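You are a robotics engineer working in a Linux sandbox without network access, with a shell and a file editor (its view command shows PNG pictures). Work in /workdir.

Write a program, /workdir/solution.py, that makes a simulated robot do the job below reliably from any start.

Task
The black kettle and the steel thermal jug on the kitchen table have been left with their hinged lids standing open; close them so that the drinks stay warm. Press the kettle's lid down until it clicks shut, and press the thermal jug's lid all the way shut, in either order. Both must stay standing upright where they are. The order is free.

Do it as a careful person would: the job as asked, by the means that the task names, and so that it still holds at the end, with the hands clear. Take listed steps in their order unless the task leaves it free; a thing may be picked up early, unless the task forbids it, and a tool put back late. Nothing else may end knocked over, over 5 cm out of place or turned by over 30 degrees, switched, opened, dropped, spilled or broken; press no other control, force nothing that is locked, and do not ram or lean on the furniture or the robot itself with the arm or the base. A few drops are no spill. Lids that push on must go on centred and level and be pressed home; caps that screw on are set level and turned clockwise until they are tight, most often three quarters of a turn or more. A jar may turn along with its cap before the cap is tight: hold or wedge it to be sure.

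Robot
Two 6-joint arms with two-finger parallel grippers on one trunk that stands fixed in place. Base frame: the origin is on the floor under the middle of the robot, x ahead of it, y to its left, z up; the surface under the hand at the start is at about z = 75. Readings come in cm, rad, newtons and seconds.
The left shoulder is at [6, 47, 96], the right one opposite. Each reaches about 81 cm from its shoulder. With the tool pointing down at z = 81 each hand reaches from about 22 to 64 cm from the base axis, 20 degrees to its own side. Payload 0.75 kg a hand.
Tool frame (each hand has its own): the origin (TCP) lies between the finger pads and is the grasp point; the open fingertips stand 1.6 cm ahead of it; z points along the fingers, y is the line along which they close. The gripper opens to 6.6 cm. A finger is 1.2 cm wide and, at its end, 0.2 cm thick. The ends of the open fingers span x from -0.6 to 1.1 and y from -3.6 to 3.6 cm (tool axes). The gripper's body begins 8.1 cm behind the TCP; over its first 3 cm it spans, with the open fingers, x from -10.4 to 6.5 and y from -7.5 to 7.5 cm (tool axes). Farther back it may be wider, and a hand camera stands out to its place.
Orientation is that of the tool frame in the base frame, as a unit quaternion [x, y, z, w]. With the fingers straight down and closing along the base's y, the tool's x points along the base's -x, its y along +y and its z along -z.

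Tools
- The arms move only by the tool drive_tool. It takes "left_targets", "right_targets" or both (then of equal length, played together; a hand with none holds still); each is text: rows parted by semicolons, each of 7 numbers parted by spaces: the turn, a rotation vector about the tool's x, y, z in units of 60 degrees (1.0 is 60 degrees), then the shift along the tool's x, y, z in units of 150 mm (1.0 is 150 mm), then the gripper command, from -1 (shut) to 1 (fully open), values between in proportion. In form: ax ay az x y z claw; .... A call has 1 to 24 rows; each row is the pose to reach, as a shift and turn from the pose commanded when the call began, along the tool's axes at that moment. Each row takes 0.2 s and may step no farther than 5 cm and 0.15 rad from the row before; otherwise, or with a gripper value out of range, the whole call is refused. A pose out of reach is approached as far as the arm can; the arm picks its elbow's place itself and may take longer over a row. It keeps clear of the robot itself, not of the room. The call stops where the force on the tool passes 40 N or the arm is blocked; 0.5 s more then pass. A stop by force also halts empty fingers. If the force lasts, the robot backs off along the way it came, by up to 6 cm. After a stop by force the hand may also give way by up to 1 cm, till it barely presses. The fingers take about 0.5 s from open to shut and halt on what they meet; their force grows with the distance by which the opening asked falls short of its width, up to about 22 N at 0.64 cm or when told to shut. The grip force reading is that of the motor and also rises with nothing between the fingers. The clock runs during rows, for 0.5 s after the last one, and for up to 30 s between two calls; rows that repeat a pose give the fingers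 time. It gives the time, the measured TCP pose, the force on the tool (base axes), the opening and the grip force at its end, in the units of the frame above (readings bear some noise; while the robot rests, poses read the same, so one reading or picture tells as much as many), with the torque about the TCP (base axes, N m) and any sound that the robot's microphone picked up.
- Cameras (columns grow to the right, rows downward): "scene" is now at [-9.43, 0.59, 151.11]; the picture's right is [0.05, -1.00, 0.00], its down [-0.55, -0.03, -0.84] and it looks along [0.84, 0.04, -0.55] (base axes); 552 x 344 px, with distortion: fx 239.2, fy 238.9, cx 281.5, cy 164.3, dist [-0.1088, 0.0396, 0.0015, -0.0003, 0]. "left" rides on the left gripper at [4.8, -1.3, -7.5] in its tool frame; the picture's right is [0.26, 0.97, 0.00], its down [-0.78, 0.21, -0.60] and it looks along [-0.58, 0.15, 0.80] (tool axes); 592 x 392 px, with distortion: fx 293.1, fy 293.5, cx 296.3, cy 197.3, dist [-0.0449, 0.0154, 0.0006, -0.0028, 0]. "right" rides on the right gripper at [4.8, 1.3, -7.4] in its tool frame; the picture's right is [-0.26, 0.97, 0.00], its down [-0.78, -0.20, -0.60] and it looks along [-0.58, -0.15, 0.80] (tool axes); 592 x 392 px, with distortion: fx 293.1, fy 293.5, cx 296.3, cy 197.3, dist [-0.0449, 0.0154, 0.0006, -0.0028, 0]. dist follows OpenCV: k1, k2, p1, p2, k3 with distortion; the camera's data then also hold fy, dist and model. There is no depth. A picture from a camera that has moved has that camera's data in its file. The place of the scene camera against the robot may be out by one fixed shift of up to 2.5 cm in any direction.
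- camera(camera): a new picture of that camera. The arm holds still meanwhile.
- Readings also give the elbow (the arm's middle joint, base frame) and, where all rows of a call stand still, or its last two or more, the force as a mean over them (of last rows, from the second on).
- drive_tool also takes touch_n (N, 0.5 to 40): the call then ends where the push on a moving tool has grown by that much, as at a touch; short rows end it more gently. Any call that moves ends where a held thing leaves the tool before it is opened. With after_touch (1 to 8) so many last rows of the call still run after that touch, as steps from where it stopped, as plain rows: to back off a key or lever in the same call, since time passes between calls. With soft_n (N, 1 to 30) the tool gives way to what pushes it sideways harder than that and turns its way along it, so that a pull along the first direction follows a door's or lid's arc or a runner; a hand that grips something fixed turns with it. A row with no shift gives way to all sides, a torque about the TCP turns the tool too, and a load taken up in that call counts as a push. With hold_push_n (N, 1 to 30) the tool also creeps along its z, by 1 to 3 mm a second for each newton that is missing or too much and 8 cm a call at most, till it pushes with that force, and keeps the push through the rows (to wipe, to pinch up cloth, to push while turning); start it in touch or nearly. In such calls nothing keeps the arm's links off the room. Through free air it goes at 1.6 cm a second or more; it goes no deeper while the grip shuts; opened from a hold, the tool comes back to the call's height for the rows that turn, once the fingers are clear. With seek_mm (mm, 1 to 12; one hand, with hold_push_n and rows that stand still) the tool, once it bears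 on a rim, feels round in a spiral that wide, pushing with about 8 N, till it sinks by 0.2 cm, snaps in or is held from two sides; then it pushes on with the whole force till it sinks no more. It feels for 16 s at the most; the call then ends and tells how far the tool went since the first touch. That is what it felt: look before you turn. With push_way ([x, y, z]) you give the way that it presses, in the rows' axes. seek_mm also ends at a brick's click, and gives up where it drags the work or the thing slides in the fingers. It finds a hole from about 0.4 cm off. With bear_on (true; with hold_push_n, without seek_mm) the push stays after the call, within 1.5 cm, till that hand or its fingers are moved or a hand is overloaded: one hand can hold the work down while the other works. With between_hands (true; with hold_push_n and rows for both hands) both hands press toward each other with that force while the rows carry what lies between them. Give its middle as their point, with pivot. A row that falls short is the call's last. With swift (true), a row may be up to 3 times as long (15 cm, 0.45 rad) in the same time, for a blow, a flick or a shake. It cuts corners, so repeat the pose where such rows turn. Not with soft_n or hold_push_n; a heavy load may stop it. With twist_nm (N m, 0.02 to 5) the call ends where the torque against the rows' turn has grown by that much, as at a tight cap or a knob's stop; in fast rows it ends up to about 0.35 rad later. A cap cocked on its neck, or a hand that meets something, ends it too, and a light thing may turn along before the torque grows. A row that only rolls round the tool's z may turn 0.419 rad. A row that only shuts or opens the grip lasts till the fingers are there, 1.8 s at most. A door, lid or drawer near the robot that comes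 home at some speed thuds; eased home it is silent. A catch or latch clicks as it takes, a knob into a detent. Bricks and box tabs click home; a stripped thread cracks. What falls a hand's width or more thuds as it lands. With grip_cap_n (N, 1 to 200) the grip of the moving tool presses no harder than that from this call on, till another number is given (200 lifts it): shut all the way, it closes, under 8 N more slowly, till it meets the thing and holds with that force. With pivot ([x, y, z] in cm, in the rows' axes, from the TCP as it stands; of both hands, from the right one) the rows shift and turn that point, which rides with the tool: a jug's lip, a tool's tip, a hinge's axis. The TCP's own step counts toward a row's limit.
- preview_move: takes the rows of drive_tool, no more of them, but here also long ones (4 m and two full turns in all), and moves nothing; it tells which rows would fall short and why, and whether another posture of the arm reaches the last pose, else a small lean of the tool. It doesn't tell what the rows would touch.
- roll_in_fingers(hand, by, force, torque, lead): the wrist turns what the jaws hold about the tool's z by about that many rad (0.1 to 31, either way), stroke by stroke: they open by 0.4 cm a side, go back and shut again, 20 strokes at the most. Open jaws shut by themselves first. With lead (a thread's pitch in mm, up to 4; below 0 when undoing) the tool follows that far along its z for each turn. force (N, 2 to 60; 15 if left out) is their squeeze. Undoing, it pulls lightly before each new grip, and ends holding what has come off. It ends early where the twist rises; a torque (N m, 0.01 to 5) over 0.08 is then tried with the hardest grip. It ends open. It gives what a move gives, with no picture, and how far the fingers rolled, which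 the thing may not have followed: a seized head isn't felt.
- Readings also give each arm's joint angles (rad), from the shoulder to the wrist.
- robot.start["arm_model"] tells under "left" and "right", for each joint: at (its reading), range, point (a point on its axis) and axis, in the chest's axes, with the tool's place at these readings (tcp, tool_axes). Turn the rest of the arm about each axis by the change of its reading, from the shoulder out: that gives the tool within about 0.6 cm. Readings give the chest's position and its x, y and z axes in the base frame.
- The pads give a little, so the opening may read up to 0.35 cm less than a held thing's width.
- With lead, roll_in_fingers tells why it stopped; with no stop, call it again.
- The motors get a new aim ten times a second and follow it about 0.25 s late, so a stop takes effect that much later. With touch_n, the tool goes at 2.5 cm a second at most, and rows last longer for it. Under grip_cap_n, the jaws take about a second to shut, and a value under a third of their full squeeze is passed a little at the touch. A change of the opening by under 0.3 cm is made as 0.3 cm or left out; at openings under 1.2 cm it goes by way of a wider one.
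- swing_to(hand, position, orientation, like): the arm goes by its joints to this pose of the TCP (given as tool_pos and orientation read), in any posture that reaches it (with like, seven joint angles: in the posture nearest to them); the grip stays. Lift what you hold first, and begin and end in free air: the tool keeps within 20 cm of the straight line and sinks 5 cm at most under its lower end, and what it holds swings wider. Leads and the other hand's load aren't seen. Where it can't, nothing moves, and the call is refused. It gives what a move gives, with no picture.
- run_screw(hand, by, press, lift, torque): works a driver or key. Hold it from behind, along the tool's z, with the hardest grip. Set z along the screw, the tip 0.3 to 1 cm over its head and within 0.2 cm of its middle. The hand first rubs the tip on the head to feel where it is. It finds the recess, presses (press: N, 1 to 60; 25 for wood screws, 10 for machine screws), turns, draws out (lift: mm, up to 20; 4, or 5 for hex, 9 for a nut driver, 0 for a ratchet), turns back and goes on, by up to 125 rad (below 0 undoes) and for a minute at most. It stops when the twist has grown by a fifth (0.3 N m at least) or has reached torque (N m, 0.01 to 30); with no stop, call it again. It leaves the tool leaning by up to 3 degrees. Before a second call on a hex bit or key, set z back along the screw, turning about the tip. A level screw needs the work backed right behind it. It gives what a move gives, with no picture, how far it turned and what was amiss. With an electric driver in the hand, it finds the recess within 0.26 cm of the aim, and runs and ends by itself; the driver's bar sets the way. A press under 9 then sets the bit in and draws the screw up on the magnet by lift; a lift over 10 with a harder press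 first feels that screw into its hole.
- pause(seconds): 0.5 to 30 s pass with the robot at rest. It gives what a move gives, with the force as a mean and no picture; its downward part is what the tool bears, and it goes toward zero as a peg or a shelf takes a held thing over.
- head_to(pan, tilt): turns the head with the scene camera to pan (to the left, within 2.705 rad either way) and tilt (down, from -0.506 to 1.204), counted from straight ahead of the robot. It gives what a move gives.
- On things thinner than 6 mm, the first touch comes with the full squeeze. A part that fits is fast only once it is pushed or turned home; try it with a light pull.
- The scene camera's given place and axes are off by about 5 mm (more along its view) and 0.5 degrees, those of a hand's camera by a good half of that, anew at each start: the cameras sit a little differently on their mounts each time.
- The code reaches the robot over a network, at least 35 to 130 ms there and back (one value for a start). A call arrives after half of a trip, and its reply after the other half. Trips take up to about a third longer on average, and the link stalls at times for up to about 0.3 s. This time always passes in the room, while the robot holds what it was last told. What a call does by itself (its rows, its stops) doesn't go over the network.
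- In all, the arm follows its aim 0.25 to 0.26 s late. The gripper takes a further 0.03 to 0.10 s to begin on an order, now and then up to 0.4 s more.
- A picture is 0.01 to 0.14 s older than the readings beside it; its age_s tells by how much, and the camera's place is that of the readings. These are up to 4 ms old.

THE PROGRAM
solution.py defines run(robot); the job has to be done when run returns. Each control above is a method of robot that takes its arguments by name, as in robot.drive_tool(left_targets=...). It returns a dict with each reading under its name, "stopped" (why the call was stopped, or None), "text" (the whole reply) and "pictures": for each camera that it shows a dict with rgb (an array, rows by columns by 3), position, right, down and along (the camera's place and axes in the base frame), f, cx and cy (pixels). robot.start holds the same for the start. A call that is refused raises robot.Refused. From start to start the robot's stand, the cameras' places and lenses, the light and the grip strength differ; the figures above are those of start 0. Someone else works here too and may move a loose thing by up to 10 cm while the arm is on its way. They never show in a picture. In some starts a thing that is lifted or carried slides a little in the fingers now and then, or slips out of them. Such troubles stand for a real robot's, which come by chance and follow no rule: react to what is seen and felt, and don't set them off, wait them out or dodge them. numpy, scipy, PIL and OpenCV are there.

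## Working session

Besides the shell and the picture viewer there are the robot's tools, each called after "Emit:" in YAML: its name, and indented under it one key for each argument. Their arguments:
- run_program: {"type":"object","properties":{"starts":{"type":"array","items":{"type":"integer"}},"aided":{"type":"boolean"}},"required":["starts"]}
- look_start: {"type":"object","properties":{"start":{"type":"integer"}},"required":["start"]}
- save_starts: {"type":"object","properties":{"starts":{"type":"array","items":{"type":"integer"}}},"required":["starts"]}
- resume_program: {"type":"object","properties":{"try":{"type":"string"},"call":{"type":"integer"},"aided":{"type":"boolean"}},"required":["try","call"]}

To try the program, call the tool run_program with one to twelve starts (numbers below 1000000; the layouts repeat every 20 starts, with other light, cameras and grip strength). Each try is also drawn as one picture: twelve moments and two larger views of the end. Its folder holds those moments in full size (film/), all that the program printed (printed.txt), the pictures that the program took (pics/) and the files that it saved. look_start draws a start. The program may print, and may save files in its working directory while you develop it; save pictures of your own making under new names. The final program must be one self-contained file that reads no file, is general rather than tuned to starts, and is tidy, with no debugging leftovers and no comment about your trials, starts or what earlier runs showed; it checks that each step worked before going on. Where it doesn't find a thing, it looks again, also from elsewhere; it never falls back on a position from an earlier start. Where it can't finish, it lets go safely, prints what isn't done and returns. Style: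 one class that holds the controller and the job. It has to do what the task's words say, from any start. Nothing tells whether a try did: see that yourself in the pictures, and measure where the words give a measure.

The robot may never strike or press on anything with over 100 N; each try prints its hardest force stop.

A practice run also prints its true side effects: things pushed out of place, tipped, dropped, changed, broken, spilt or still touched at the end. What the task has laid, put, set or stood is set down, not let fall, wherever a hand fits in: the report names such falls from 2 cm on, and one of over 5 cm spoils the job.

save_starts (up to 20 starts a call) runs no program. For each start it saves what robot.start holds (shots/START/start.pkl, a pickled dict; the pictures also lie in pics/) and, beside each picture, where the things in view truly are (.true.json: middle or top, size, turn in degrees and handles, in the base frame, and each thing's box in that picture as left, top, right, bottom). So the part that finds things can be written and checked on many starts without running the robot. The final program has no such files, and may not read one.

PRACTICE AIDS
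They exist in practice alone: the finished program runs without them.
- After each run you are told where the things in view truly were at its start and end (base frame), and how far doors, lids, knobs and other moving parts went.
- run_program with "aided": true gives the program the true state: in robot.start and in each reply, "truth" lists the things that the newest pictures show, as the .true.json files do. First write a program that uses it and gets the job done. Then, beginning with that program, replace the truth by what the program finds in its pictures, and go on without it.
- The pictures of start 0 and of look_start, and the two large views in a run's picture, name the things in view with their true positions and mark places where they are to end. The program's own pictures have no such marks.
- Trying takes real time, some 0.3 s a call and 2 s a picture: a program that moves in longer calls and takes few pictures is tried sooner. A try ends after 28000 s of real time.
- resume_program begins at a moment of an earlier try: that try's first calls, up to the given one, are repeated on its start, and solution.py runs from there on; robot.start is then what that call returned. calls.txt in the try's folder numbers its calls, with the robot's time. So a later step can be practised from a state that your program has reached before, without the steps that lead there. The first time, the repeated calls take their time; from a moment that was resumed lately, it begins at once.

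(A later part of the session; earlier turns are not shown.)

View /workdir/pics/sheet0.png

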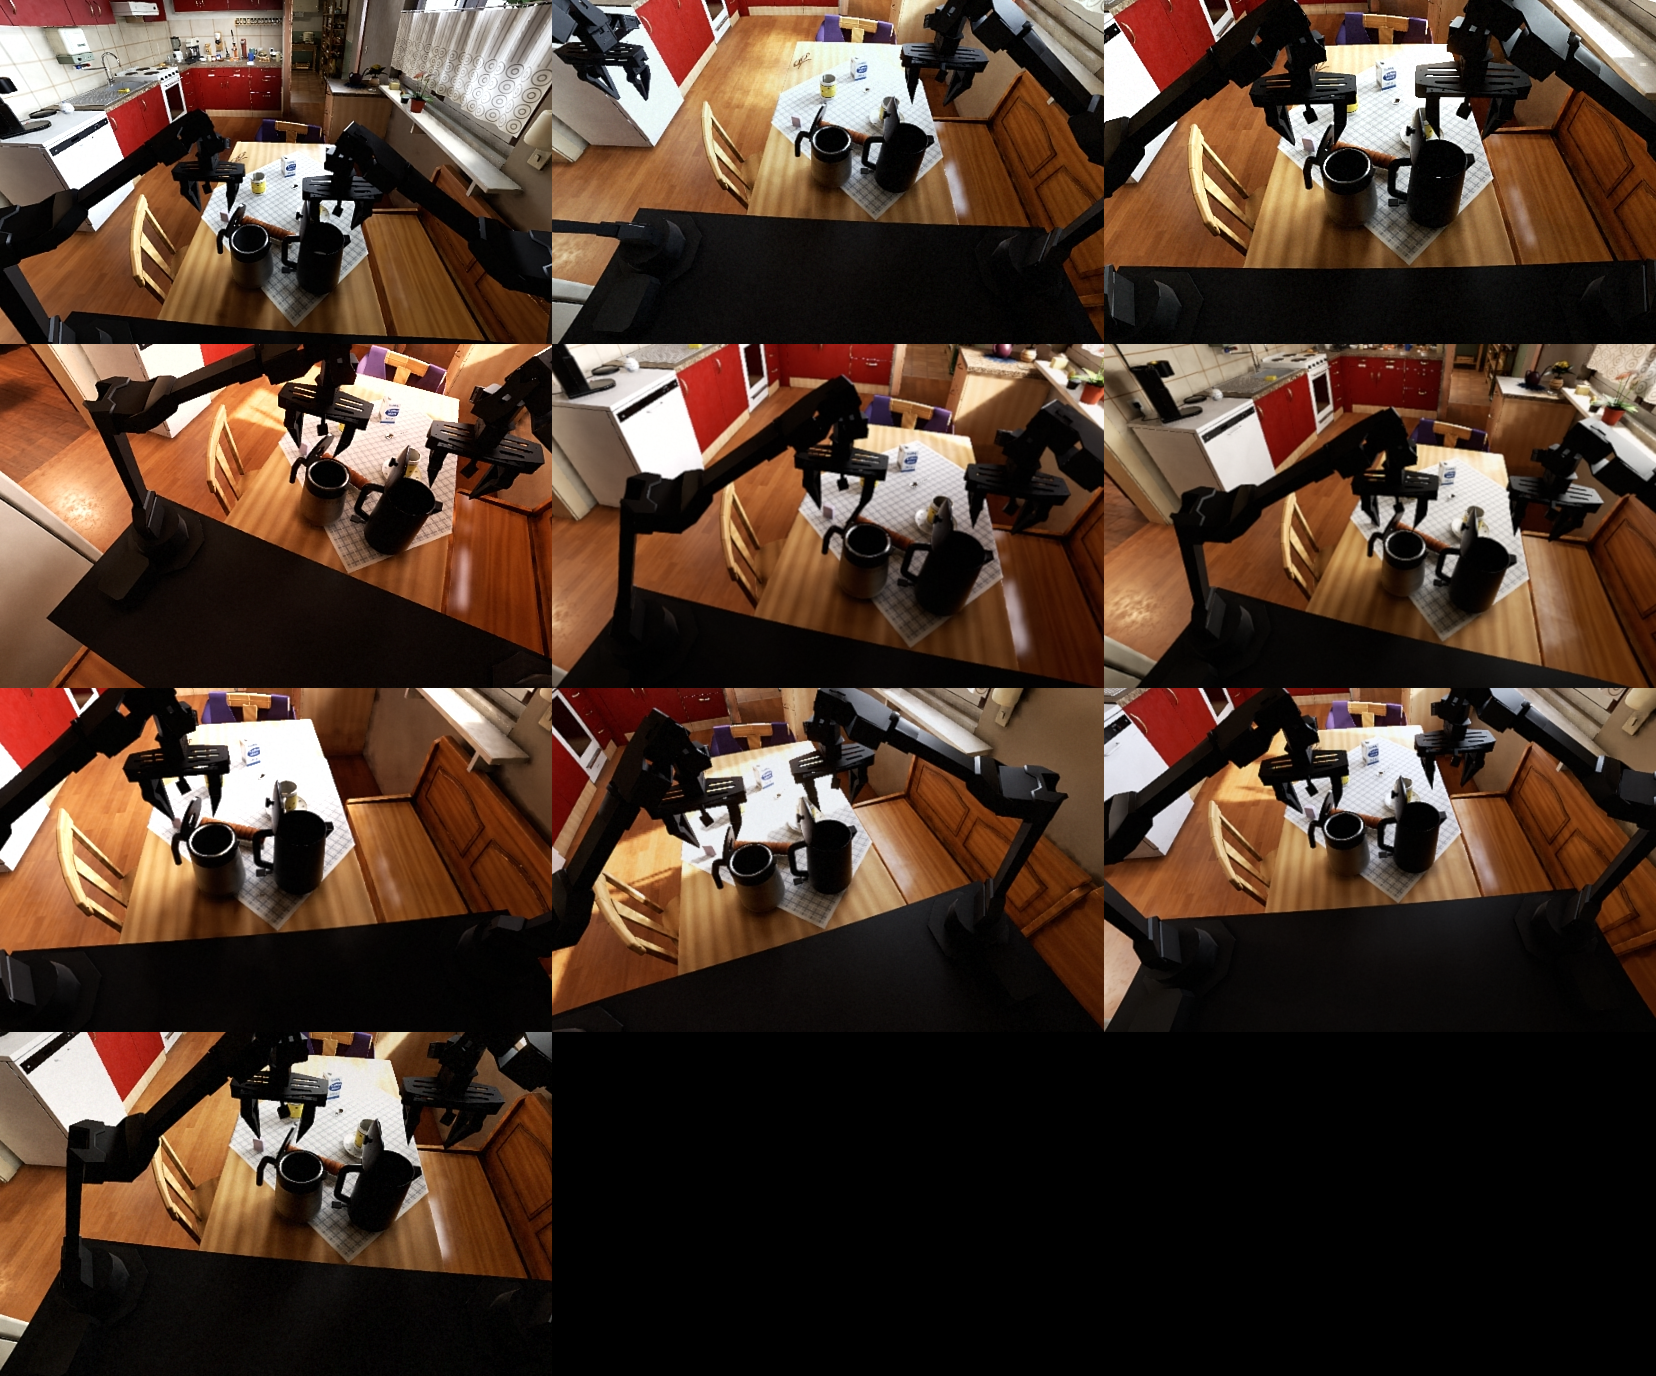

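```bash
cd /workdir; cat > crop.py <<'E'
import pickle,json,numpy as np,cv2
out=[]
for i in [2,6,9,14]:
    s=pickle.load(open(f'shots/{i}/start.pkl','rb'))
    t={x['name']:x for x in json.load(open(f'shots/{i}/pics/000_scene.true.json'))['things']}
    b=np.array([t[n]['box'] for n in t if n!='biscuit'])
    cx=(b[:,0].min()+b[:,2].max())//2; cy=(b[:,1].min()+b[:,3].max())//2
    im=s['pictures']['scene']['rgb'][max(cy-70,0):cy+70,cx-100:cx+100]
    im=(255*(im/255.)**0.6).astype(np.uint8)
    out.append(cv2.resize(im,(800,560),interpolation=cv2.INTER_CUBIC))
cv2.imwrite('pics/crop.png',np.vstack([np.hstack(out[:2]),np.hstack(out[2:])])[...,::-1])
E
python3 crop.py
```

```text
(no output)
```

View /workdir/pics/crop.png

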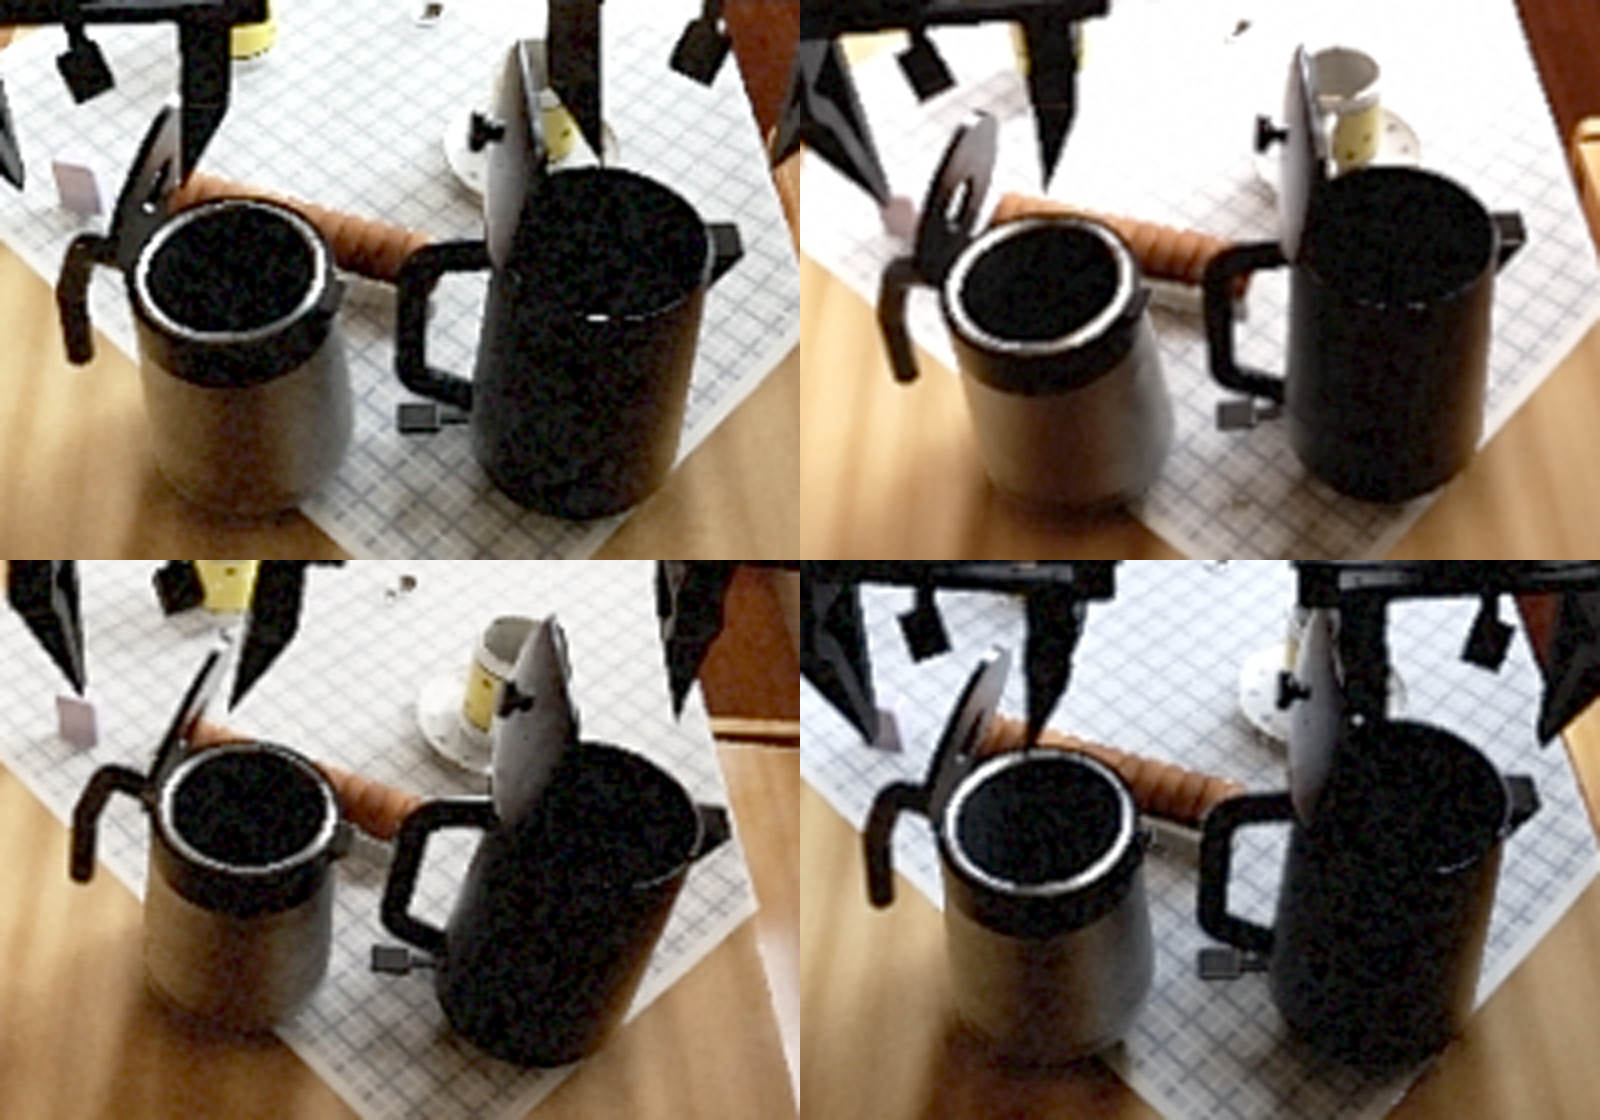

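```bash
mkdir -p /workdir/dev; cd /workdir; cat > dev/lib.py <<'E'
import numpy as np, pickle, cv2
from scipy.spatial.transform import Rotation as Rot

DOWN = np.diag([-1., 1., -1.])
def Rz(a): return Rot.from_euler('z', a, degrees=True).as_matrix()
def Ry(a): return Rot.from_euler('y', a, degrees=True).as_matrix()
def Rx(a): return Rot.from_euler('x', a, degrees=True).as_matrix()

class Dev:
    def __init__(self, robot):
        self.r = robot; self.last = robot.start; self.n = 0; self.log=[]
        self.cmd = {h: self.pose(h) for h in ('left', 'right')}
        self.grip = {'left': 1., 'right': 1.}
    def pose(self, h):
        return np.array(self.last[h + '_tool_pos'], float), Rot.from_quat(self.last[h + '_orientation']).as_matrix()
    def rows(self, h, poses):
        p0, R0 = self.cmd[h]
        out = []
        for p, R in poses:
            v = np.r_[Rot.from_matrix(R0.T @ R).as_rotvec() / (np.pi / 3), R0.T @ (p - p0) / 15., self.grip[h]]
            out.append(' '.join('%.5f' % x for x in v))
        return '; '.join(out)
    def drive(self, h, poses, quiet=False, **kw):
        rep = self.r.drive_tool(**{h + '_targets': self.rows(h, poses)}, **kw)
        self.last = rep
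        self.cmd[h] = poses[-1] if not rep['stopped'] else self.pose(h)
        p, R = self.pose(h)
        if not quiet:
            print(h, 't', rep['clock'], 'cmd', np.round(poses[-1][0], 2), 'at', p, 'dR', np.round(np.degrees(Rot.from_matrix(R @ poses[-1][1].T).as_rotvec()), 1), 'F', rep[h + '_force'], 'stop', rep['stopped'], {k: v for k, v in rep.items() if 'sound' in k})
        return rep
    def go(self, h, p, R=None, step=3., **kw):
        p0, R0 = self.cmd[h]
        if R is None: R = R0
        p = np.array(p, float)
        rv = Rot.from_matrix(R0.T @ R).as_rotvec()
        n = int(max(np.linalg.norm(p - p0) / step, np.linalg.norm(rv) / .12) + 1)
        poses = [(p0 + (p - p0) * k / n, R0 @ Rot.from_rotvec(rv * k / n).as_matrix()) for k in range(1, n + 1)]
        for i in range(0, n, 24):
            rep = self.drive(h, poses[i:i + 24], **kw)
            if rep['stopped']: break
        return rep
    def shot(self, cam, tag=''):
        rep = self.r.camera(camera=cam)
        pickle.dump(rep, open('shot_%03d_%s_%s.pkl' % (self.n, cam, tag), 'wb')); self.n += 1
        return rep
    def truth(self, rep=None):
        return {t['name']: t for t in (rep or self.last)['truth']}
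E
cat > dev/ex1.py <<'E'
def run(robot):
    d = Dev(robot)
    print(robot.start['truth'])
    d.go('left', [30, 40, 116], DOWN); print(d.last['text']); print(d.last.keys(), d.last['pictures'].keys())
    d.go('right', [30, -40, 116], DOWN)
    r = robot.head_to(pan=0.0, tilt=0.85); print(r['text'], r['pictures'].keys())
    r = d.shot('scene'); print(r['text'], r.keys())
    # jug
    for p, R in [([30, 14, 112], DOWN), ([28, 12, 104], Ry(-15) @ DOWN), ([36, 26, 112], Rz(-70) @ DOWN), ([42, 26, 107], Rz(-95) @ DOWN), ([42, 26, 114], Rz(-95) @ DOWN), ([38, 12, 114], Ry(10) @ DOWN), ([38, 2, 116], Rz(60) @ DOWN),  ([40, 4, 116], Rz(-90) @ DOWN)]:
        d.go('left', p, R); d.shot('left')
    d.go('left', [30, 40, 116], DOWN)
    for p, R in [([28, -14, 114], DOWN), ([25, -12, 106], Ry(-20) @ DOWN), ([25, -12, 115], DOWN), ([36, -14, 116], Ry(10) @ DOWN), ([38, -26, 113], Rz(80) @ DOWN), ([30, -24, 108], Rz(45) @ Ry(-15) @ DOWN)]:
        d.go('right', p, R); d.shot('right')
    d.go('right', [28, -20, 116], DOWN)
    d.grip['right'] = -1
    d.go('right', [28, -12, 116], DOWN); d.shot('right'); d.shot('scene')
E
cat dev/lib.py dev/ex1.py > solution.py
```

```text
(no output)
```

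Emit:
run_program:
  starts: [2]
  aided: true

```text
start 2: the program ran to its end; ended at 43 s after 37 calls; force stops 0; side effects: none; picture: runs/003_start2/film.png
truly, at the start (base frame, cm): kettle lid middle [39.5, -8.5, 101.5], turned to 81.9 degrees (shut 0.0, open 82.0); jug lid middle [41.4, 12.3, 97.1], turned to 75.0 degrees (shut 0.0, open 75.0); thermal jug middle [41.1, 11.3, 84.0], turned 72.0 degrees; kettle middle [39.5, -11.7, 85.2], turned 90.0 degrees; kettle switch middle [39.5, -3.6, 77.3], turned to 0.0 degrees (shut 0.0, open 14.0)
truly, at the end (base frame, cm): kettle lid middle [39.5, -8.5, 101.5], turned to 81.9 degrees (shut 0.0, open 82.0); jug lid middle [41.4, 12.3, 97.1], turned to 75.0 degrees (shut 0.0, open 75.0); kettle middle [39.5, -11.7, 85.2], turned 90.0 degrees; kettle switch middle [39.5, -3.6, 77.3], turned to 0.0 degrees (shut 0.0, open 14.0); thermal jug middle [41.1, 11.3, 84.0], turned 72.0 degrees; sweetener box middle [63.0, 23.5, 77.8], turned 75.0 degrees
truly, parts that move: kettle lid turns from 0 (shut) to 82 (open) degrees: 81.9 at the start, 81.9 to 81.9 on the way, 81.9 at the end; jug lid turns from 0 (shut) to 75 (open) degrees: 75 at the start, 75 to 75 on the way, 75 at the end; kettle switch turns from 0 (shut) to 14 (open) degrees: 0 at the start, 0 to 0 on the way, 0 at the end
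, 1.89, 0.271]
left_elbow: [3.11, 47.79, 126.39]
right_tool_pos: [30.21, -40.08, 115.7]
right_orientation: [0.0, 1.0, 0.004, -0.008]
right_force: [8.9, 4.2, 7.5]
right_moment: [-0.05, 0.28, -0.04]
right_grip_width: 6.59
right_grasp_force: 0.1
right_joint angles: [0.267, -0.297, 0.0, 1.555, 0.014, 1.897, 0.272]
right_elbow: [3.0, -47.79, 126.41]
chest position: [-0.01, -0.01, 96.0]
chest axes: [[1.0, 0.0, 0.0], [0.0, 1.0, 0.0], [0.0, 0.0, 1.0]]
head pan, tilt: [0.0, 0.848] dict_keys([])
taken dict_keys(['stopped', 'text', 'taken', 'truth', 'pictures'])
left t 8.5 cmd [ 30.  14. 112.] at [ 29.93  14.4  112.3 ] dR [-0.6 -0.1  0. ] F [-9.7, 14.6, -12.8] stop None {}
left t 9.8 cmd [ 28.  12. 104.] at [ 28.11  11.79 103.21] dR [1.  0.6 0.2] F [8.6, -16.8, 4.1] stop None {}
left t 12.7 cmd [ 36.  26. 112.] at [ 35.64  26.23 112.25] dR [-0.8 -0.3  0.4] F [-13.2, 7.8, -10.7] stop None {}
left t 14.1 cmd [ 42.  26. 107.] at [ 41.57  26.16 107.2 ] dR [-0.3  0.5  0.1] F [-15.3, 7.8, -8.4] stop None {}
left t 15.3 cmd [ 42.  26. 114.] at [ 41.76  26.21 114.14] dR [-0.6 -0.1  0.1] F [-18.0, 8.7, -14.6] stop None {}
left t 17.8 cmd [ 38.  12. 114.] at [ 39.68  18.35 114.29] dR [ -4.   -3.7 -40.3] F [-5.6, 6.3, -3.6] stop None {}
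left t 20.3 cmd [ 38.   2. 116.] at [ 33.41  10.34 115.14] dR [ -2.9  -1.8 -40.3] F [-2.1, 3.8, -9.1] stop None {}
left t 25.3 cmd [ 40.   4. 116.] at [ 35.72  10.86 116.7 ] dR [ -3.9  -3.9 -39.9] F [-6.7, 5.6, -5.5] stop None {}
left t 28.7 cmd [ 30.  40. 116.] at [ 51.45  44.79 114.18] dR [ -4.6  -3.6 -40.6] F [-25.4, -0.6, -17.6] stop None {}
right t 31.1 cmd [ 28. -14. 114.] at [ 27.87 -14.39 114.24] dR [ 0.5 -0.   0.1] F [-8.5, -14.5, -12.7] stop None {}
right t 32.3 cmd [ 25. -12. 106.] at [ 25.11 -11.8  105.42] dR [-0.8  1.   0.1] F [6.6, 15.5, 5.0] stop None {}
right t 33.7 cmd [ 25. -12. 115.] at [ 24.88 -12.16 115.14] dR [ 0.3 -0.6 -0.2] F [-8.5, -14.4, -13.7] stop None {}
right t 35.1 cmd [ 36. -14. 116.] at [ 33.03 -13.66 115.86] dR [ 0.7 -3.  -0.4] F [-16.8, -17.7, -17.9] stop None {}
right t 38.2 cmd [ 38. -26. 113.] at [ 35.54 -25.4  112.11] dR [-0.3 -1.4 -0.2] F [13.1, 10.8, 9.8] stop None {}
right t 40.0 cmd [ 30. -24. 108.] at [ 27.77 -23.52 107.08] dR [-0.1 -1.7  0.2] F [9.7, 8.1, 6.2] stop None {}
right t 42.0 cmd [ 28. -20. 116.] at [ 25.14 -19.93 115.35] dR [ 0.5 -3.1 -0.1] F [-6.1, -10.4, -11.8] stop None {}
right t 43.2 cmd [ 28. -12. 116.] at [ 25.13 -12.   115.37] dR [ 0.3 -2.9 -0.2] F [-7.9, -15.4, -14.3] stop None {}
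```

```bash
cd /workdir; ls runs/003_start2 runs/003_start2/pics | head -80; head -c 2500 runs/003_start2/printed.txt | tail -c 1200; cat > sheet.py <<'E'
import sys,pickle,numpy as np,cv2
out=sys.argv[1]; cols=int(sys.argv[2]); ims=[]
for f in sys.argv[3:]:
    if f.endswith('.pkl'): im=list(pickle.load(open(f,'rb'))['pictures'].values())[0]['rgb']
    else: im=cv2.imread(f)[...,::-1]
    im=(255*(im/255.)**0.65).astype(np.uint8)
    if 'scene' not in f and ('left' in f or 'right' in f): im=im[::-1,::-1]
    im=cv2.resize(np.ascontiguousarray(im),(592,392))
    cv2.putText(im,f.split('/')[-1],(5,15),0,0.5,(0,255,0),1)
    ims.append(im)
while len(ims)%cols: ims.append(np.zeros_like(ims[0]))
cv2.imwrite(out,np.vstack([np.hstack(ims[i:i+cols]) for i in range(0,len(ims),cols)])[...,::-1])
E
R=runs/003_start2; python3 sheet.py pics/s.png 3 $R/shot_00[1-6]* $R/shot_009* $R/shot_010* $R/shot_01[2-5]*
```

```text
runs/003_start2:
calls.txt
film
film.png
pics
printed.txt
shot_000_scene_.pkl
shot_001_left_.pkl
shot_002_left_.pkl
shot_003_left_.pkl
shot_004_left_.pkl
shot_005_left_.pkl
shot_006_left_.pkl
shot_007_left_.pkl
shot_008_left_.pkl
shot_009_right_.pkl
shot_010_right_.pkl
shot_011_right_.pkl
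shot_012_right_.pkl
shot_013_right_.pkl
shot_014_right_.pkl
shot_015_right_.pkl
shot_016_scene_.pkl
solution.py

runs/003_start2/pics:
000_left.json
000_left.png
000_right.json
000_right.png
000_scene.json
000_scene.png
005_scene.json
005_scene.png
007_left.json
007_left.png
009_left.json
009_left.png
012_left.json
012_left.png
014_left.json
014_left.png
016_left.json
016_left.png
019_left.json
019_left.png
021_left.json
021_left.png
024_left.json
024_left.png
028_right.json
028_right.png
030_right.json
030_right.png
032_right.json
032_right.png
034_right.json
034_right.png
037_right.json
037_right.png
039_right.json
039_right.png
042_right.json
042_right.png
044_scene.json
044_scene.png
28, -14.15, 117.01]
right_orientation: [-0.002, 1.0, -0.004, -0.004]
right_force: [-1.7, -1.9, -3.8]
right_moment: [0.07, -0.14, -0.03]
right_grip_width: 6.59
right_grasp_force: 0.1
right_joint angles: [1.038, 0.173, 0.0, 0.97, 0.003, 2.011, 1.035]
right_elbow: [11.61, -37.5, 124.52]
left joints allow a turn about the tool's z of: [3.316, -2.793]
chest position: [-0.01, -0.01, 96.0]
chest axes: [[1.0, 0.0, 0.0], [0.0, 1.0, 0.0], [0.0, 0.0, 1.0]]
head pan, tilt: [-0.01, 0.834]
dict_keys(['stopped', 'text', 'clock', 'left_tool_pos', 'left_orientation', 'left_force', 'left_moment', 'left_grip_width', 'left_grasp_force', 'left_joint angles', 'left_elbow', 'right_tool_pos', 'right_orientation', 'right_force', 'right_moment', 'right_grip_width', 'right_grasp_force', 'right_joint angles', 'right_elbow', "left joints allow a turn about the tool's z of", 'chest position', 'chest axes', 'head pan, tilt', 'truth', 'pictures']) dict_keys([])
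right t 5.0 cmd [ 30. -40. 116.] at [ 30.21 -40.05 115.7 ] dR [ 0.3  1.  -0. ] F [10.7, 4.1, 10.1] stop None {}
clock: 6.1
left_tool_pos: [30.43, 40.07, 115.69]
left_orientation: [-0.001, 1.0, -0.006, -0.005]
left_force: [12.3, -3.6, 7.0]
left_moment: [-0.
```

View /workdir/pics/s.png

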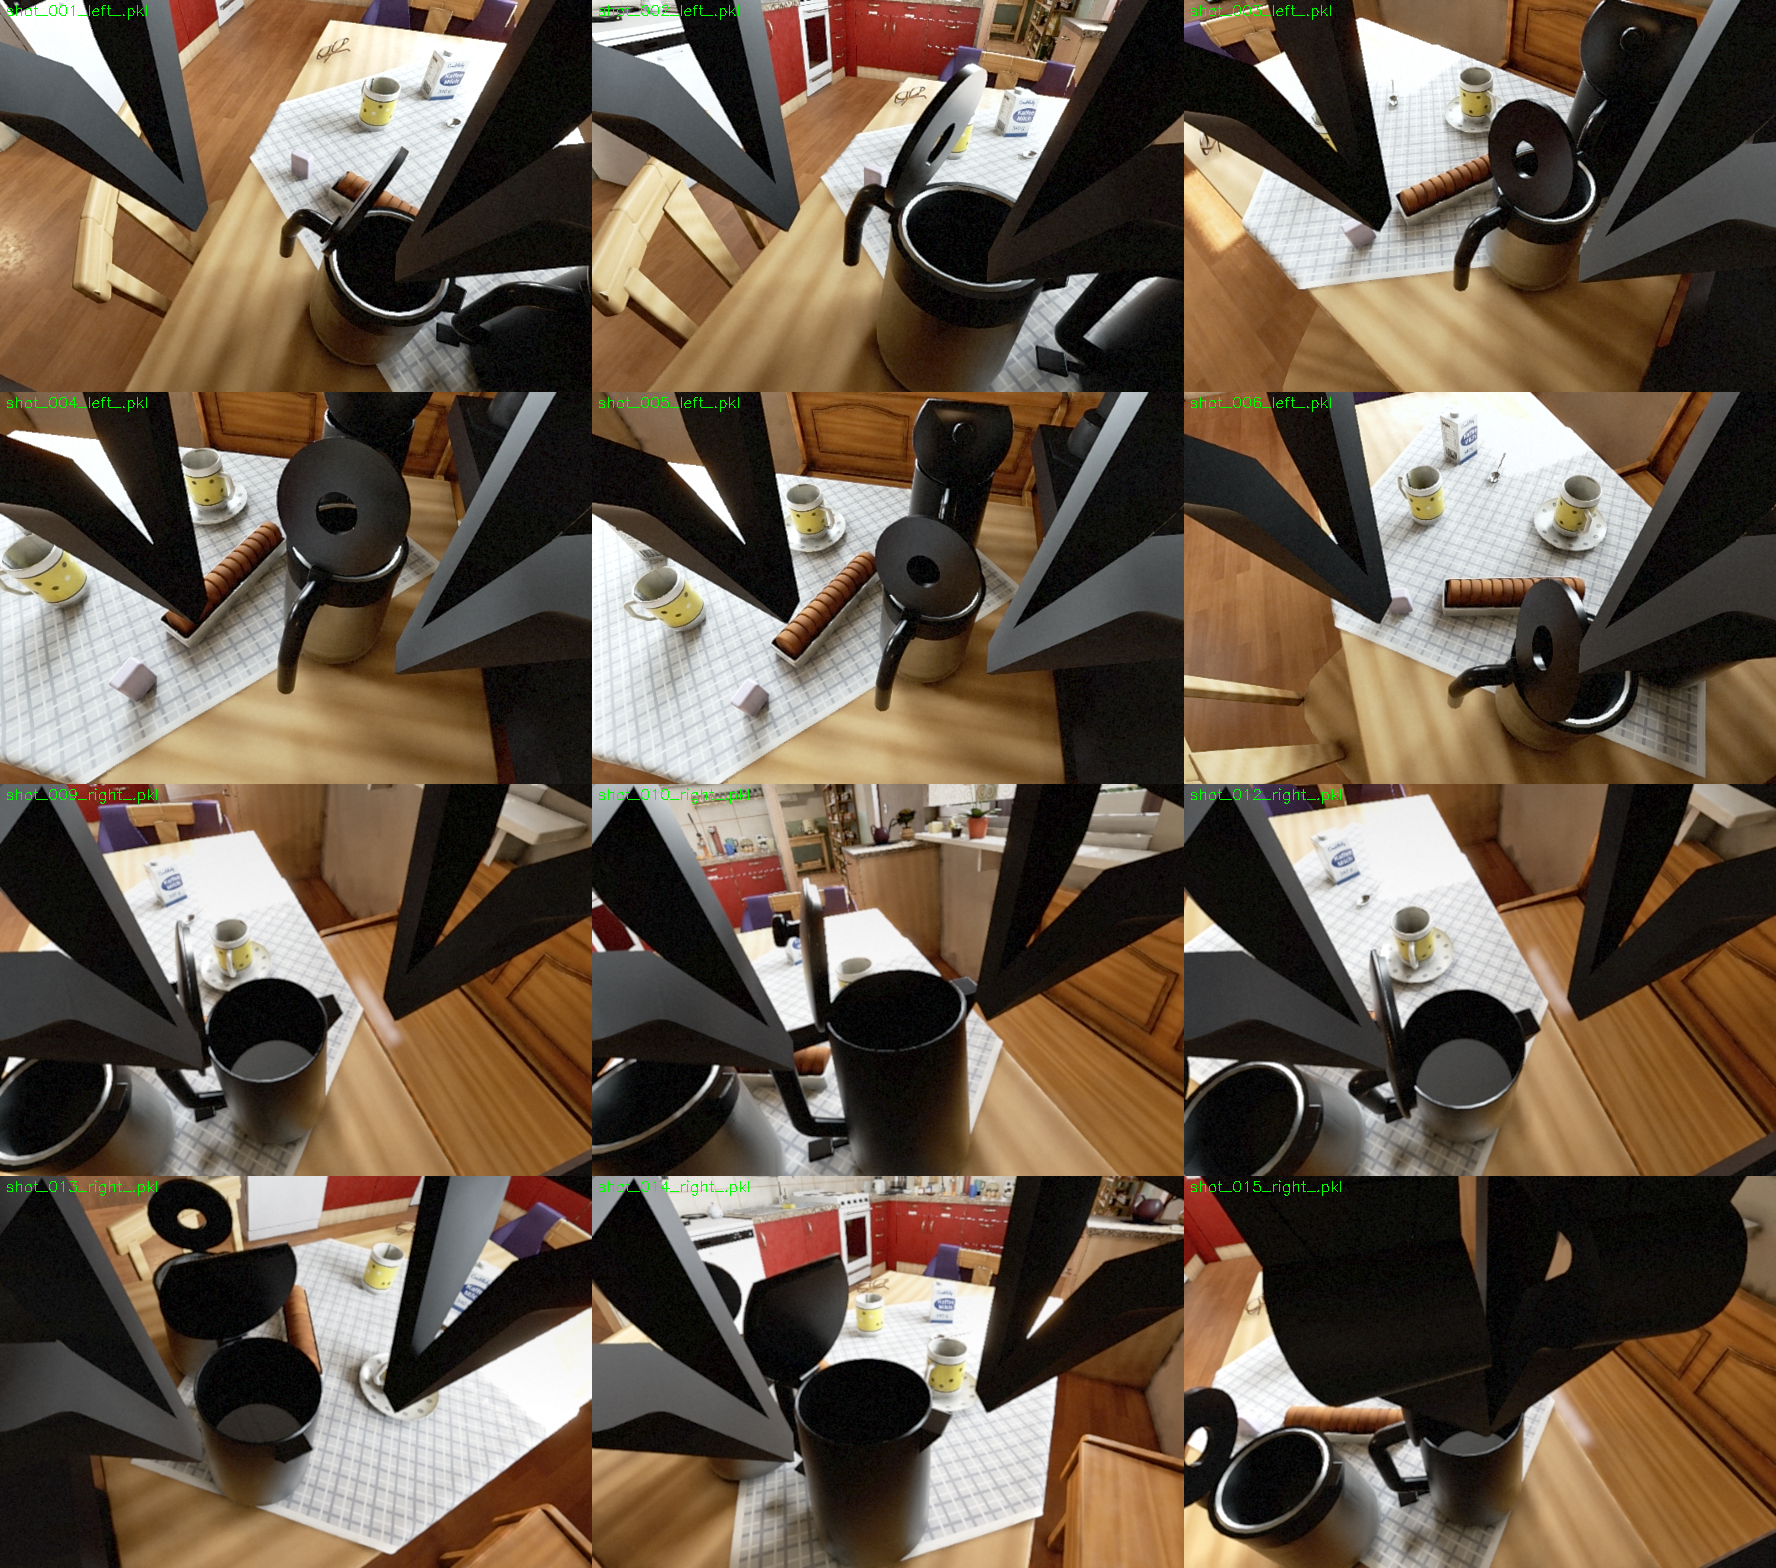

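```bash
cd /workdir; grep -n -i -B1 -A3 "short\|reach" runs/003_start2/printed.txt | head -20; cat runs/003_start2/calls.txt | cut -c1-200 | sed -n 15,22p; cat > dev/kin.py <<'E'
class Arm:
    def __init__(self, start, hand):
        m = start['arm_model'][hand]
        self.idx = [i for i, a in enumerate(m['axis']) if np.linalg.norm(a) > .5]
        self.at = np.array(m['at'])[self.idx]
        self.lim = np.array(m['range'])[self.idx]
        self.pt = np.array(m['point'])[self.idx] + np.array(start['chest position'])
        self.ax = np.array(m['axis'])[self.idx]; self.ax /= np.linalg.norm(self.ax, axis=1)[:, None]
        self.tcp = np.array(m['tcp']) + np.array(start['chest position'])
        self.R0 = Rot.from_matrix(np.array(m['tool_axes']).T).as_matrix()
    def fk(self, q):
        R = np.eye(3); t = np.zeros(3); pts = []; axs = []
        for a, p, d in zip(self.ax, self.pt, q - self.at):
            pts.append(R @ p + t); axs.append(R @ a)
            Q = Rot.from_rotvec(a * d).as_matrix()
            t = t + R @ (p - Q @ p); R = R @ Q
        return R @ self.tcp + t, R @ self.R0, np.array(pts), np.array(axs)
    def ik(self, p, R, q=None):
        q = self.at.copy() if q is None else q.copy()
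        for _ in range(60):
            pp, RR, pts, axs = self.fk(q)
            e = np.r_[p - pp, 20 * Rot.from_matrix(R @ RR.T).as_rotvec()]
            if np.linalg.norm(e) < .02: break
            J = np.vstack([np.cross(axs, pp - pts).T, 20 * axs.T])
            dq = np.linalg.solve(J.T @ J + 1. * np.eye(6), J.T @ e)
            q = q + dq * min(1, .3 / np.abs(dq).max())
        return q, np.linalg.norm(e), np.minimum(q - self.lim[:, 0], self.lim[:, 1] - q).min()
E
cat > t.py <<'E'
exec(open('dev/lib.py').read()); exec(open('dev/kin.py').read())
s=pickle.load(open('shots/2/start.pkl','rb'))
a=Arm(s,'left')
np.set_printoptions(precision=2,suppress=True,linewidth=200)
print(a.fk(a.at)[:2], s['left_tool_pos'])
print(a.ik(np.array([38,12,114.]),Ry(10)@DOWN))
for z in [95,100,105,110,115,120]:
  print('z',z)
  for x in [28,40,52]:
    print('  x',x,[ '%5.2f'%(lambda r: r[2] if r[1]<.1 else -9)(a.ik(np.array([x,y,z*1.]),DOWN)) for y in [35,25,15,5,-5,-15,-25]])
E
python3 t.py
```

```text
15 17.8 s drive_tool
16 17.8 s camera
17 20.3 s drive_tool
18 20.3 s camera
19 25.3 s drive_tool
20 25.4 s camera
21 28.7 s drive_tool
22 31.1 s drive_tool
(array([ 27.16,  10.24, 114.27]), array([[-1.  ,  0.  , -0.01],
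       [ 0.  ,  1.  ,  0.01],
       [ 0.01,  0.01, -1.  ]])) [27.17, 10.24, 114.27]
(array([0.78, 0.69, 0.26, 0.16, 2.29, 0.87]), np.float64(2.028709580708907), np.float64(-0.09326858425657436))
z 95
  x 28 [' 0.86', ' 1.02', ' 0.96', ' 0.79', ' 0.35', '-9.00', '-9.00']
  x 40 [' 0.99', ' 0.94', ' 0.81', ' 0.51', '-9.00', '-9.00', '-9.00']
  x 52 [' 0.78', ' 0.65', ' 0.39', '-9.00', '-9.00', '-9.00', '-9.00']
z 100
  x 28 [' 0.84', ' 0.85', ' 0.80', ' 0.67', '-9.00', '-9.00', '-9.00']
  x 40 [' 0.82', ' 0.78', ' 0.68', ' 0.43', '-9.00', '-9.00', '-9.00']
  x 52 [' 0.66', ' 0.57', '-9.00', '-9.00', '-9.00', '-9.00', '-9.00']
z 105
  x 28 [' 0.67', ' 0.68', ' 0.64', ' 0.49', '-9.00', '-9.00', '-9.00']
  x 40 [' 0.66', ' 0.62', ' 0.51', '-9.00', '-9.00', '-9.00', '-9.00']
  x 52 [' 0.49', ' 0.37', '-9.00', '-9.00', '-9.00', '-9.00', '-9.00']
z 110
  x 28 [' 0.50', ' 0.51', ' 0.47', ' 0.28', '-9.00', '-9.00', '-9.00']
  x 40 [' 0.49', ' 0.45', ' 0.31', '-9.00', '-9.00', '-9.00', '-9.00']
  x 52 [' 0.28', '-9.00', '-9.00', '-9.00', '-9.00', '-9.00', '-9.00']
z 115
  x 28 [' 0.34', ' 0.34', ' 0.28', '-9.00', '-9.00', '-9.00', '-9.00']
  x 40 [' 0.31', ' 0.25', '-9.00', '-9.00', '-9.00', '-9.00', '-9.00']
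  x 52 ['-9.00', '-9.00', '-9.00', '-9.00', '-9.00', '-9.00', '-9.00']
z 120
  x 28 [' 0.16', ' 0.15', ' 0.04', '-9.00', '-9.00', '-9.00', '-9.00']
  x 40 [' 0.10', '-0.03', '-9.00', '-9.00', '-9.00', '-9.00', '-9.00']
  x 52 ['-9.00', '-9.00', '-9.00', '-9.00', '-9.00', '-9.00', '-9.00']
```

```bash
cd /workdir; cat > dev/ex2.py <<'E'
Z=np.array([0,0,1.])
def frame(u, lean, leandir):
    x = u if True else -u
    R = np.column_stack([x, np.cross(-Z, x), -Z])
    ax = np.cross(-Z, leandir); ax /= np.linalg.norm(ax)
    return Rot.from_rotvec(ax * np.radians(lean)).as_matrix() @ R
def state(d, name, body):
    t = d.truth()
    print('    ', name, t.get(name, {}).get('now'), [t.get(body, {}).get(k) for k in ('centre', 'yaw', 'tilt')], [l for l in d.last['text'].split('\n') if 'sound' in l or 'click' in l or 'hear' in l], [k for k in d.last if not any(s in k for s in ('left','right','chest','head','text','truth','pictures','clock','stopped'))])
def close(d, robot, hand, name, body, r, h, sgn, lean, grip):
    t = d.truth(robot.start)[name]
    piv = np.array(t['pivot']); ax = np.array(t['axis']); ax /= np.linalg.norm(ax); u = np.cross(Z, ax)
    sh = np.array([6, 47 if hand == 'left' else -47, 0]); ld = (piv - sh) * [1, 1, 0]; ld /= np.linalg.norm(ld)
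    R = frame(sgn * u, lean, ld)
    arm = Arm(robot.start, hand)
    def P(th, hh=h):
        c, s = np.cos(np.radians(th)), np.sin(np.radians(th))
        return piv + r * (c * u + s * Z) + hh * (-s * u + c * Z) - 1.6 * R[:, 2]
    p0 = P(t['now'], h + 4.5)
    hi = p0.copy(); hi[2] = 112
    for p in (hi, p0, P(0)): print(arm.ik(p, R))
    d.grip[hand] = grip
    d.go(hand, hi, R); d.shot(hand, 'hi'); d.shot('scene', 'hi')
    d.go(hand, p0, R); d.shot(hand, 'p0'); d.shot('scene', 'p0'); state(d, name, body)
    d.go(hand, P(t['now']), R, step=.7); state(d, name, body)
    for a, b in [(t['now'], 60), (60, 40), (40, 20), (20, 8)]:
        d.drive(hand, [(P(th), R) for th in np.linspace(a, b, 7)[1:]]); d.shot('scene', 'a%d' % b); state(d, name, body)
    d.shot(hand, 'low')
    for f in (5, 10, 16, 24):
        d.drive(hand, [d.cmd[hand]] * 10, hold_push_n=f, push_way=list(R.T @ -Z)); print(d.last['text'].split('clock')[0], d.last['text'].split('head pan')[1]); state(d, name, body)
    d.shot('scene', 'press'); d.shot(hand, 'press')
    d.cmd[hand] = d.pose(hand)
    d.go(hand, d.pose(hand)[0] + 12 * Z, R); d.shot('scene', 'up'); d.shot(hand, 'up'); state(d, name, body)
def run(robot):
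    d = Dev(robot)
    d.go('left', [30, 40, 116], DOWN)
    robot.head_to(pan=0.0, tilt=0.85)
    close(d, robot, 'right', 'kettle lid', 'kettle', 8.3, 1., 1, 18, 1)
    d.go('right', [30, -40, 114], DOWN)
    close(d, robot, 'left', 'jug lid', 'thermal jug', 8., .6, -1, 8, .4)
    d.go('left', [30, 40, 114], DOWN); d.shot('scene', 'end')
E
cat dev/lib.py dev/kin.py dev/ex2.py > solution.py
```

```text
(no output)
```

Emit:
run_program:
  starts: [2]
  aided: true

```text
start 2: the program ran to its end; ended at 63 s after 55 calls; force stops 1, the hardest at 50 N; side effects: none; picture: runs/004_start2/film.png
truly, at the start (base frame, cm): kettle lid middle [39.5, -8.5, 101.5], turned to 81.9 degrees (shut 0.0, open 82.0); jug lid middle [41.4, 12.3, 97.1], turned to 75.0 degrees (shut 0.0, open 75.0); thermal jug middle [41.1, 11.3, 84.0], turned 72.0 degrees; kettle middle [39.5, -11.7, 85.2], turned 90.0 degrees; kettle switch middle [39.5, -3.6, 77.3], turned to 0.0 degrees (shut 0.0, open 14.0)
truly, at the end (base frame, cm): kettle lid middle [39.8, -13.5, 95.3], turned to -0.0 degrees (shut 0.0, open 82.0); jug lid middle [40.8, 9.2, 92.9], turned to -0.0 degrees (shut 0.0, open 75.0); kettle middle [39.8, -11.4, 85.2], turned 91.0 degrees; thermal jug middle [41.2, 11.0, 84.0], turned 74.0 degrees
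truly, parts that move: kettle lid turns from 0 (shut) to 82 (open) degrees: 81.9 at the start, -0 to 81.9 on the way, -0 at the end; jug lid turns from 0 (shut) to 75 (open) degrees: 75 at the start, -0 to 75 on the way, -0 at the end; kettle switch turns from 0 (shut) to 14 (open) degrees: 0 at the start, 0 to 0 on the way, 0 at the end
, 15.0, -14.9] stop None {}
left t 38.4 cmd [ 42.52  16.37 103.73] at [ 42.81  16.33 102.49] dR [0.8 1.5 0.4] F [19.8, -14.6, 5.0] stop None {}
     jug lid 75.0 [[41.1, 11.3, 84.0], 72.0, 0] [] []
left t 40.5 cmd [ 41.17  12.23 102.57] at [ 41.04  12.63 102.88] dR [-0.4  0.3  0.1] F [-14.2, 14.7, -6.8] stop None {}
     jug lid 75.0 [[41.1, 11.3, 84.0], 72.0, 0] [] []
left t 42.3 cmd [ 40.56  10.34 101.91] at [ 40.52  10.74 102.29] dR [-0.3  0.1  0.1] F [-14.6, 16.4, -6.4] stop None {}
     jug lid 63.9 [[41.1, 11.3, 84.0], 72.0, 0] [] []
left t 44.1 cmd [ 39.86   8.19 100.29] at [ 39.79   8.6  100.69] dR [-0.2  0.2  0.1] F [-14.0, 16.2, -4.5] stop None {}
     jug lid 43.5 [[41.1, 11.3, 84.0], 72.0, 0] [] []
left t 46.0 cmd [39.37  6.7  97.98] at [39.45  6.75 98.87] dR [-0.8 -0.4  0. ] F [2.0, -1.2, 6.6] stop None {}
     jug lid 25.3 [[41.1, 11.3, 84.0], 72.0, 0] [] []
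left t 47.8 cmd [39.21  6.2  96.39] at [39.34  6.27 97.27] dR [-0.9 -0.5  0. ] F [2.5, -1.9, 6.6] stop None {}
     jug lid 12.9 [[41.1, 11.3, 84.0], 72.0, 0] [] []
left t 50.5 cmd [39.21  6.2  96.39] at [39.44  6.12 95.45] dR [-1.3 -0.6  0.1] F [0.2, 1.0, 10.8] stop None {}
 , tilt: [0.0, 0.848]
heard: thud
     jug lid -0.0 [[41.1, 11.2, 84.0], 72.0, 0] ['heard: thud'] ['heard']
left t 53.0 cmd [39.21  6.2  96.39] at [39.46  6.07 95.44] dR [-1.4 -0.9 -0.1] F [8.6, -9.3, 19.7] stop None {}
 , tilt: [0.0, 0.848]
     jug lid -0.0 [[41.1, 11.2, 84.0], 72.0, 1] [] []
left t 55.6 cmd [39.21  6.2  96.39] at [39.47  5.99 95.43] dR [-2.2 -1.2 -0. ] F [8.6, -10.3, 21.9] stop None {}
 , tilt: [0.0, 0.848]
     jug lid -0.0 [[41.1, 11.1, 84.0], 73.0, 0] [] []
left t 57.3 cmd [39.21  6.2  96.39] at [39.65  5.86 95.54] dR [-3.1 -2.3  0.2] F [1.0, -0.3, 3.4] stop stopped in row 6 (left hand): the force on the tool passed its limit at 50 N (the readings are from after the stop); the commanded pose is now the measured one {}
 , tilt: [0.0, 0.848]
stops so far: 1, the hardest at 50 N
stopped in row 6 (left hand): the force on the tool passed its limit at 50 N (the readings are from after the stop); the commanded pose is now the measured one
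     jug lid -0.0 [[41.3, 11.0, 84.0], 74.0, 0] [] ['stops so far']
left t 59.0 cmd [ 39.65   5.86 107.54] at [ 39.63   6.07 107.95] dR [-0.6 -0.4 -0.2] F [-17.3, 23.2, -13.6] stop None {}
     jug lid -0.0 [[41.2, 11.0, 84.0], 74.0, 0] [] ['stops so far']
left t 62.9 cmd [ 30.  40. 114.] at [ 30.39  40.   113.77] dR [-0.7  0.5 -0.6] F [12.9, -4.1, 7.9] stop None {}
```

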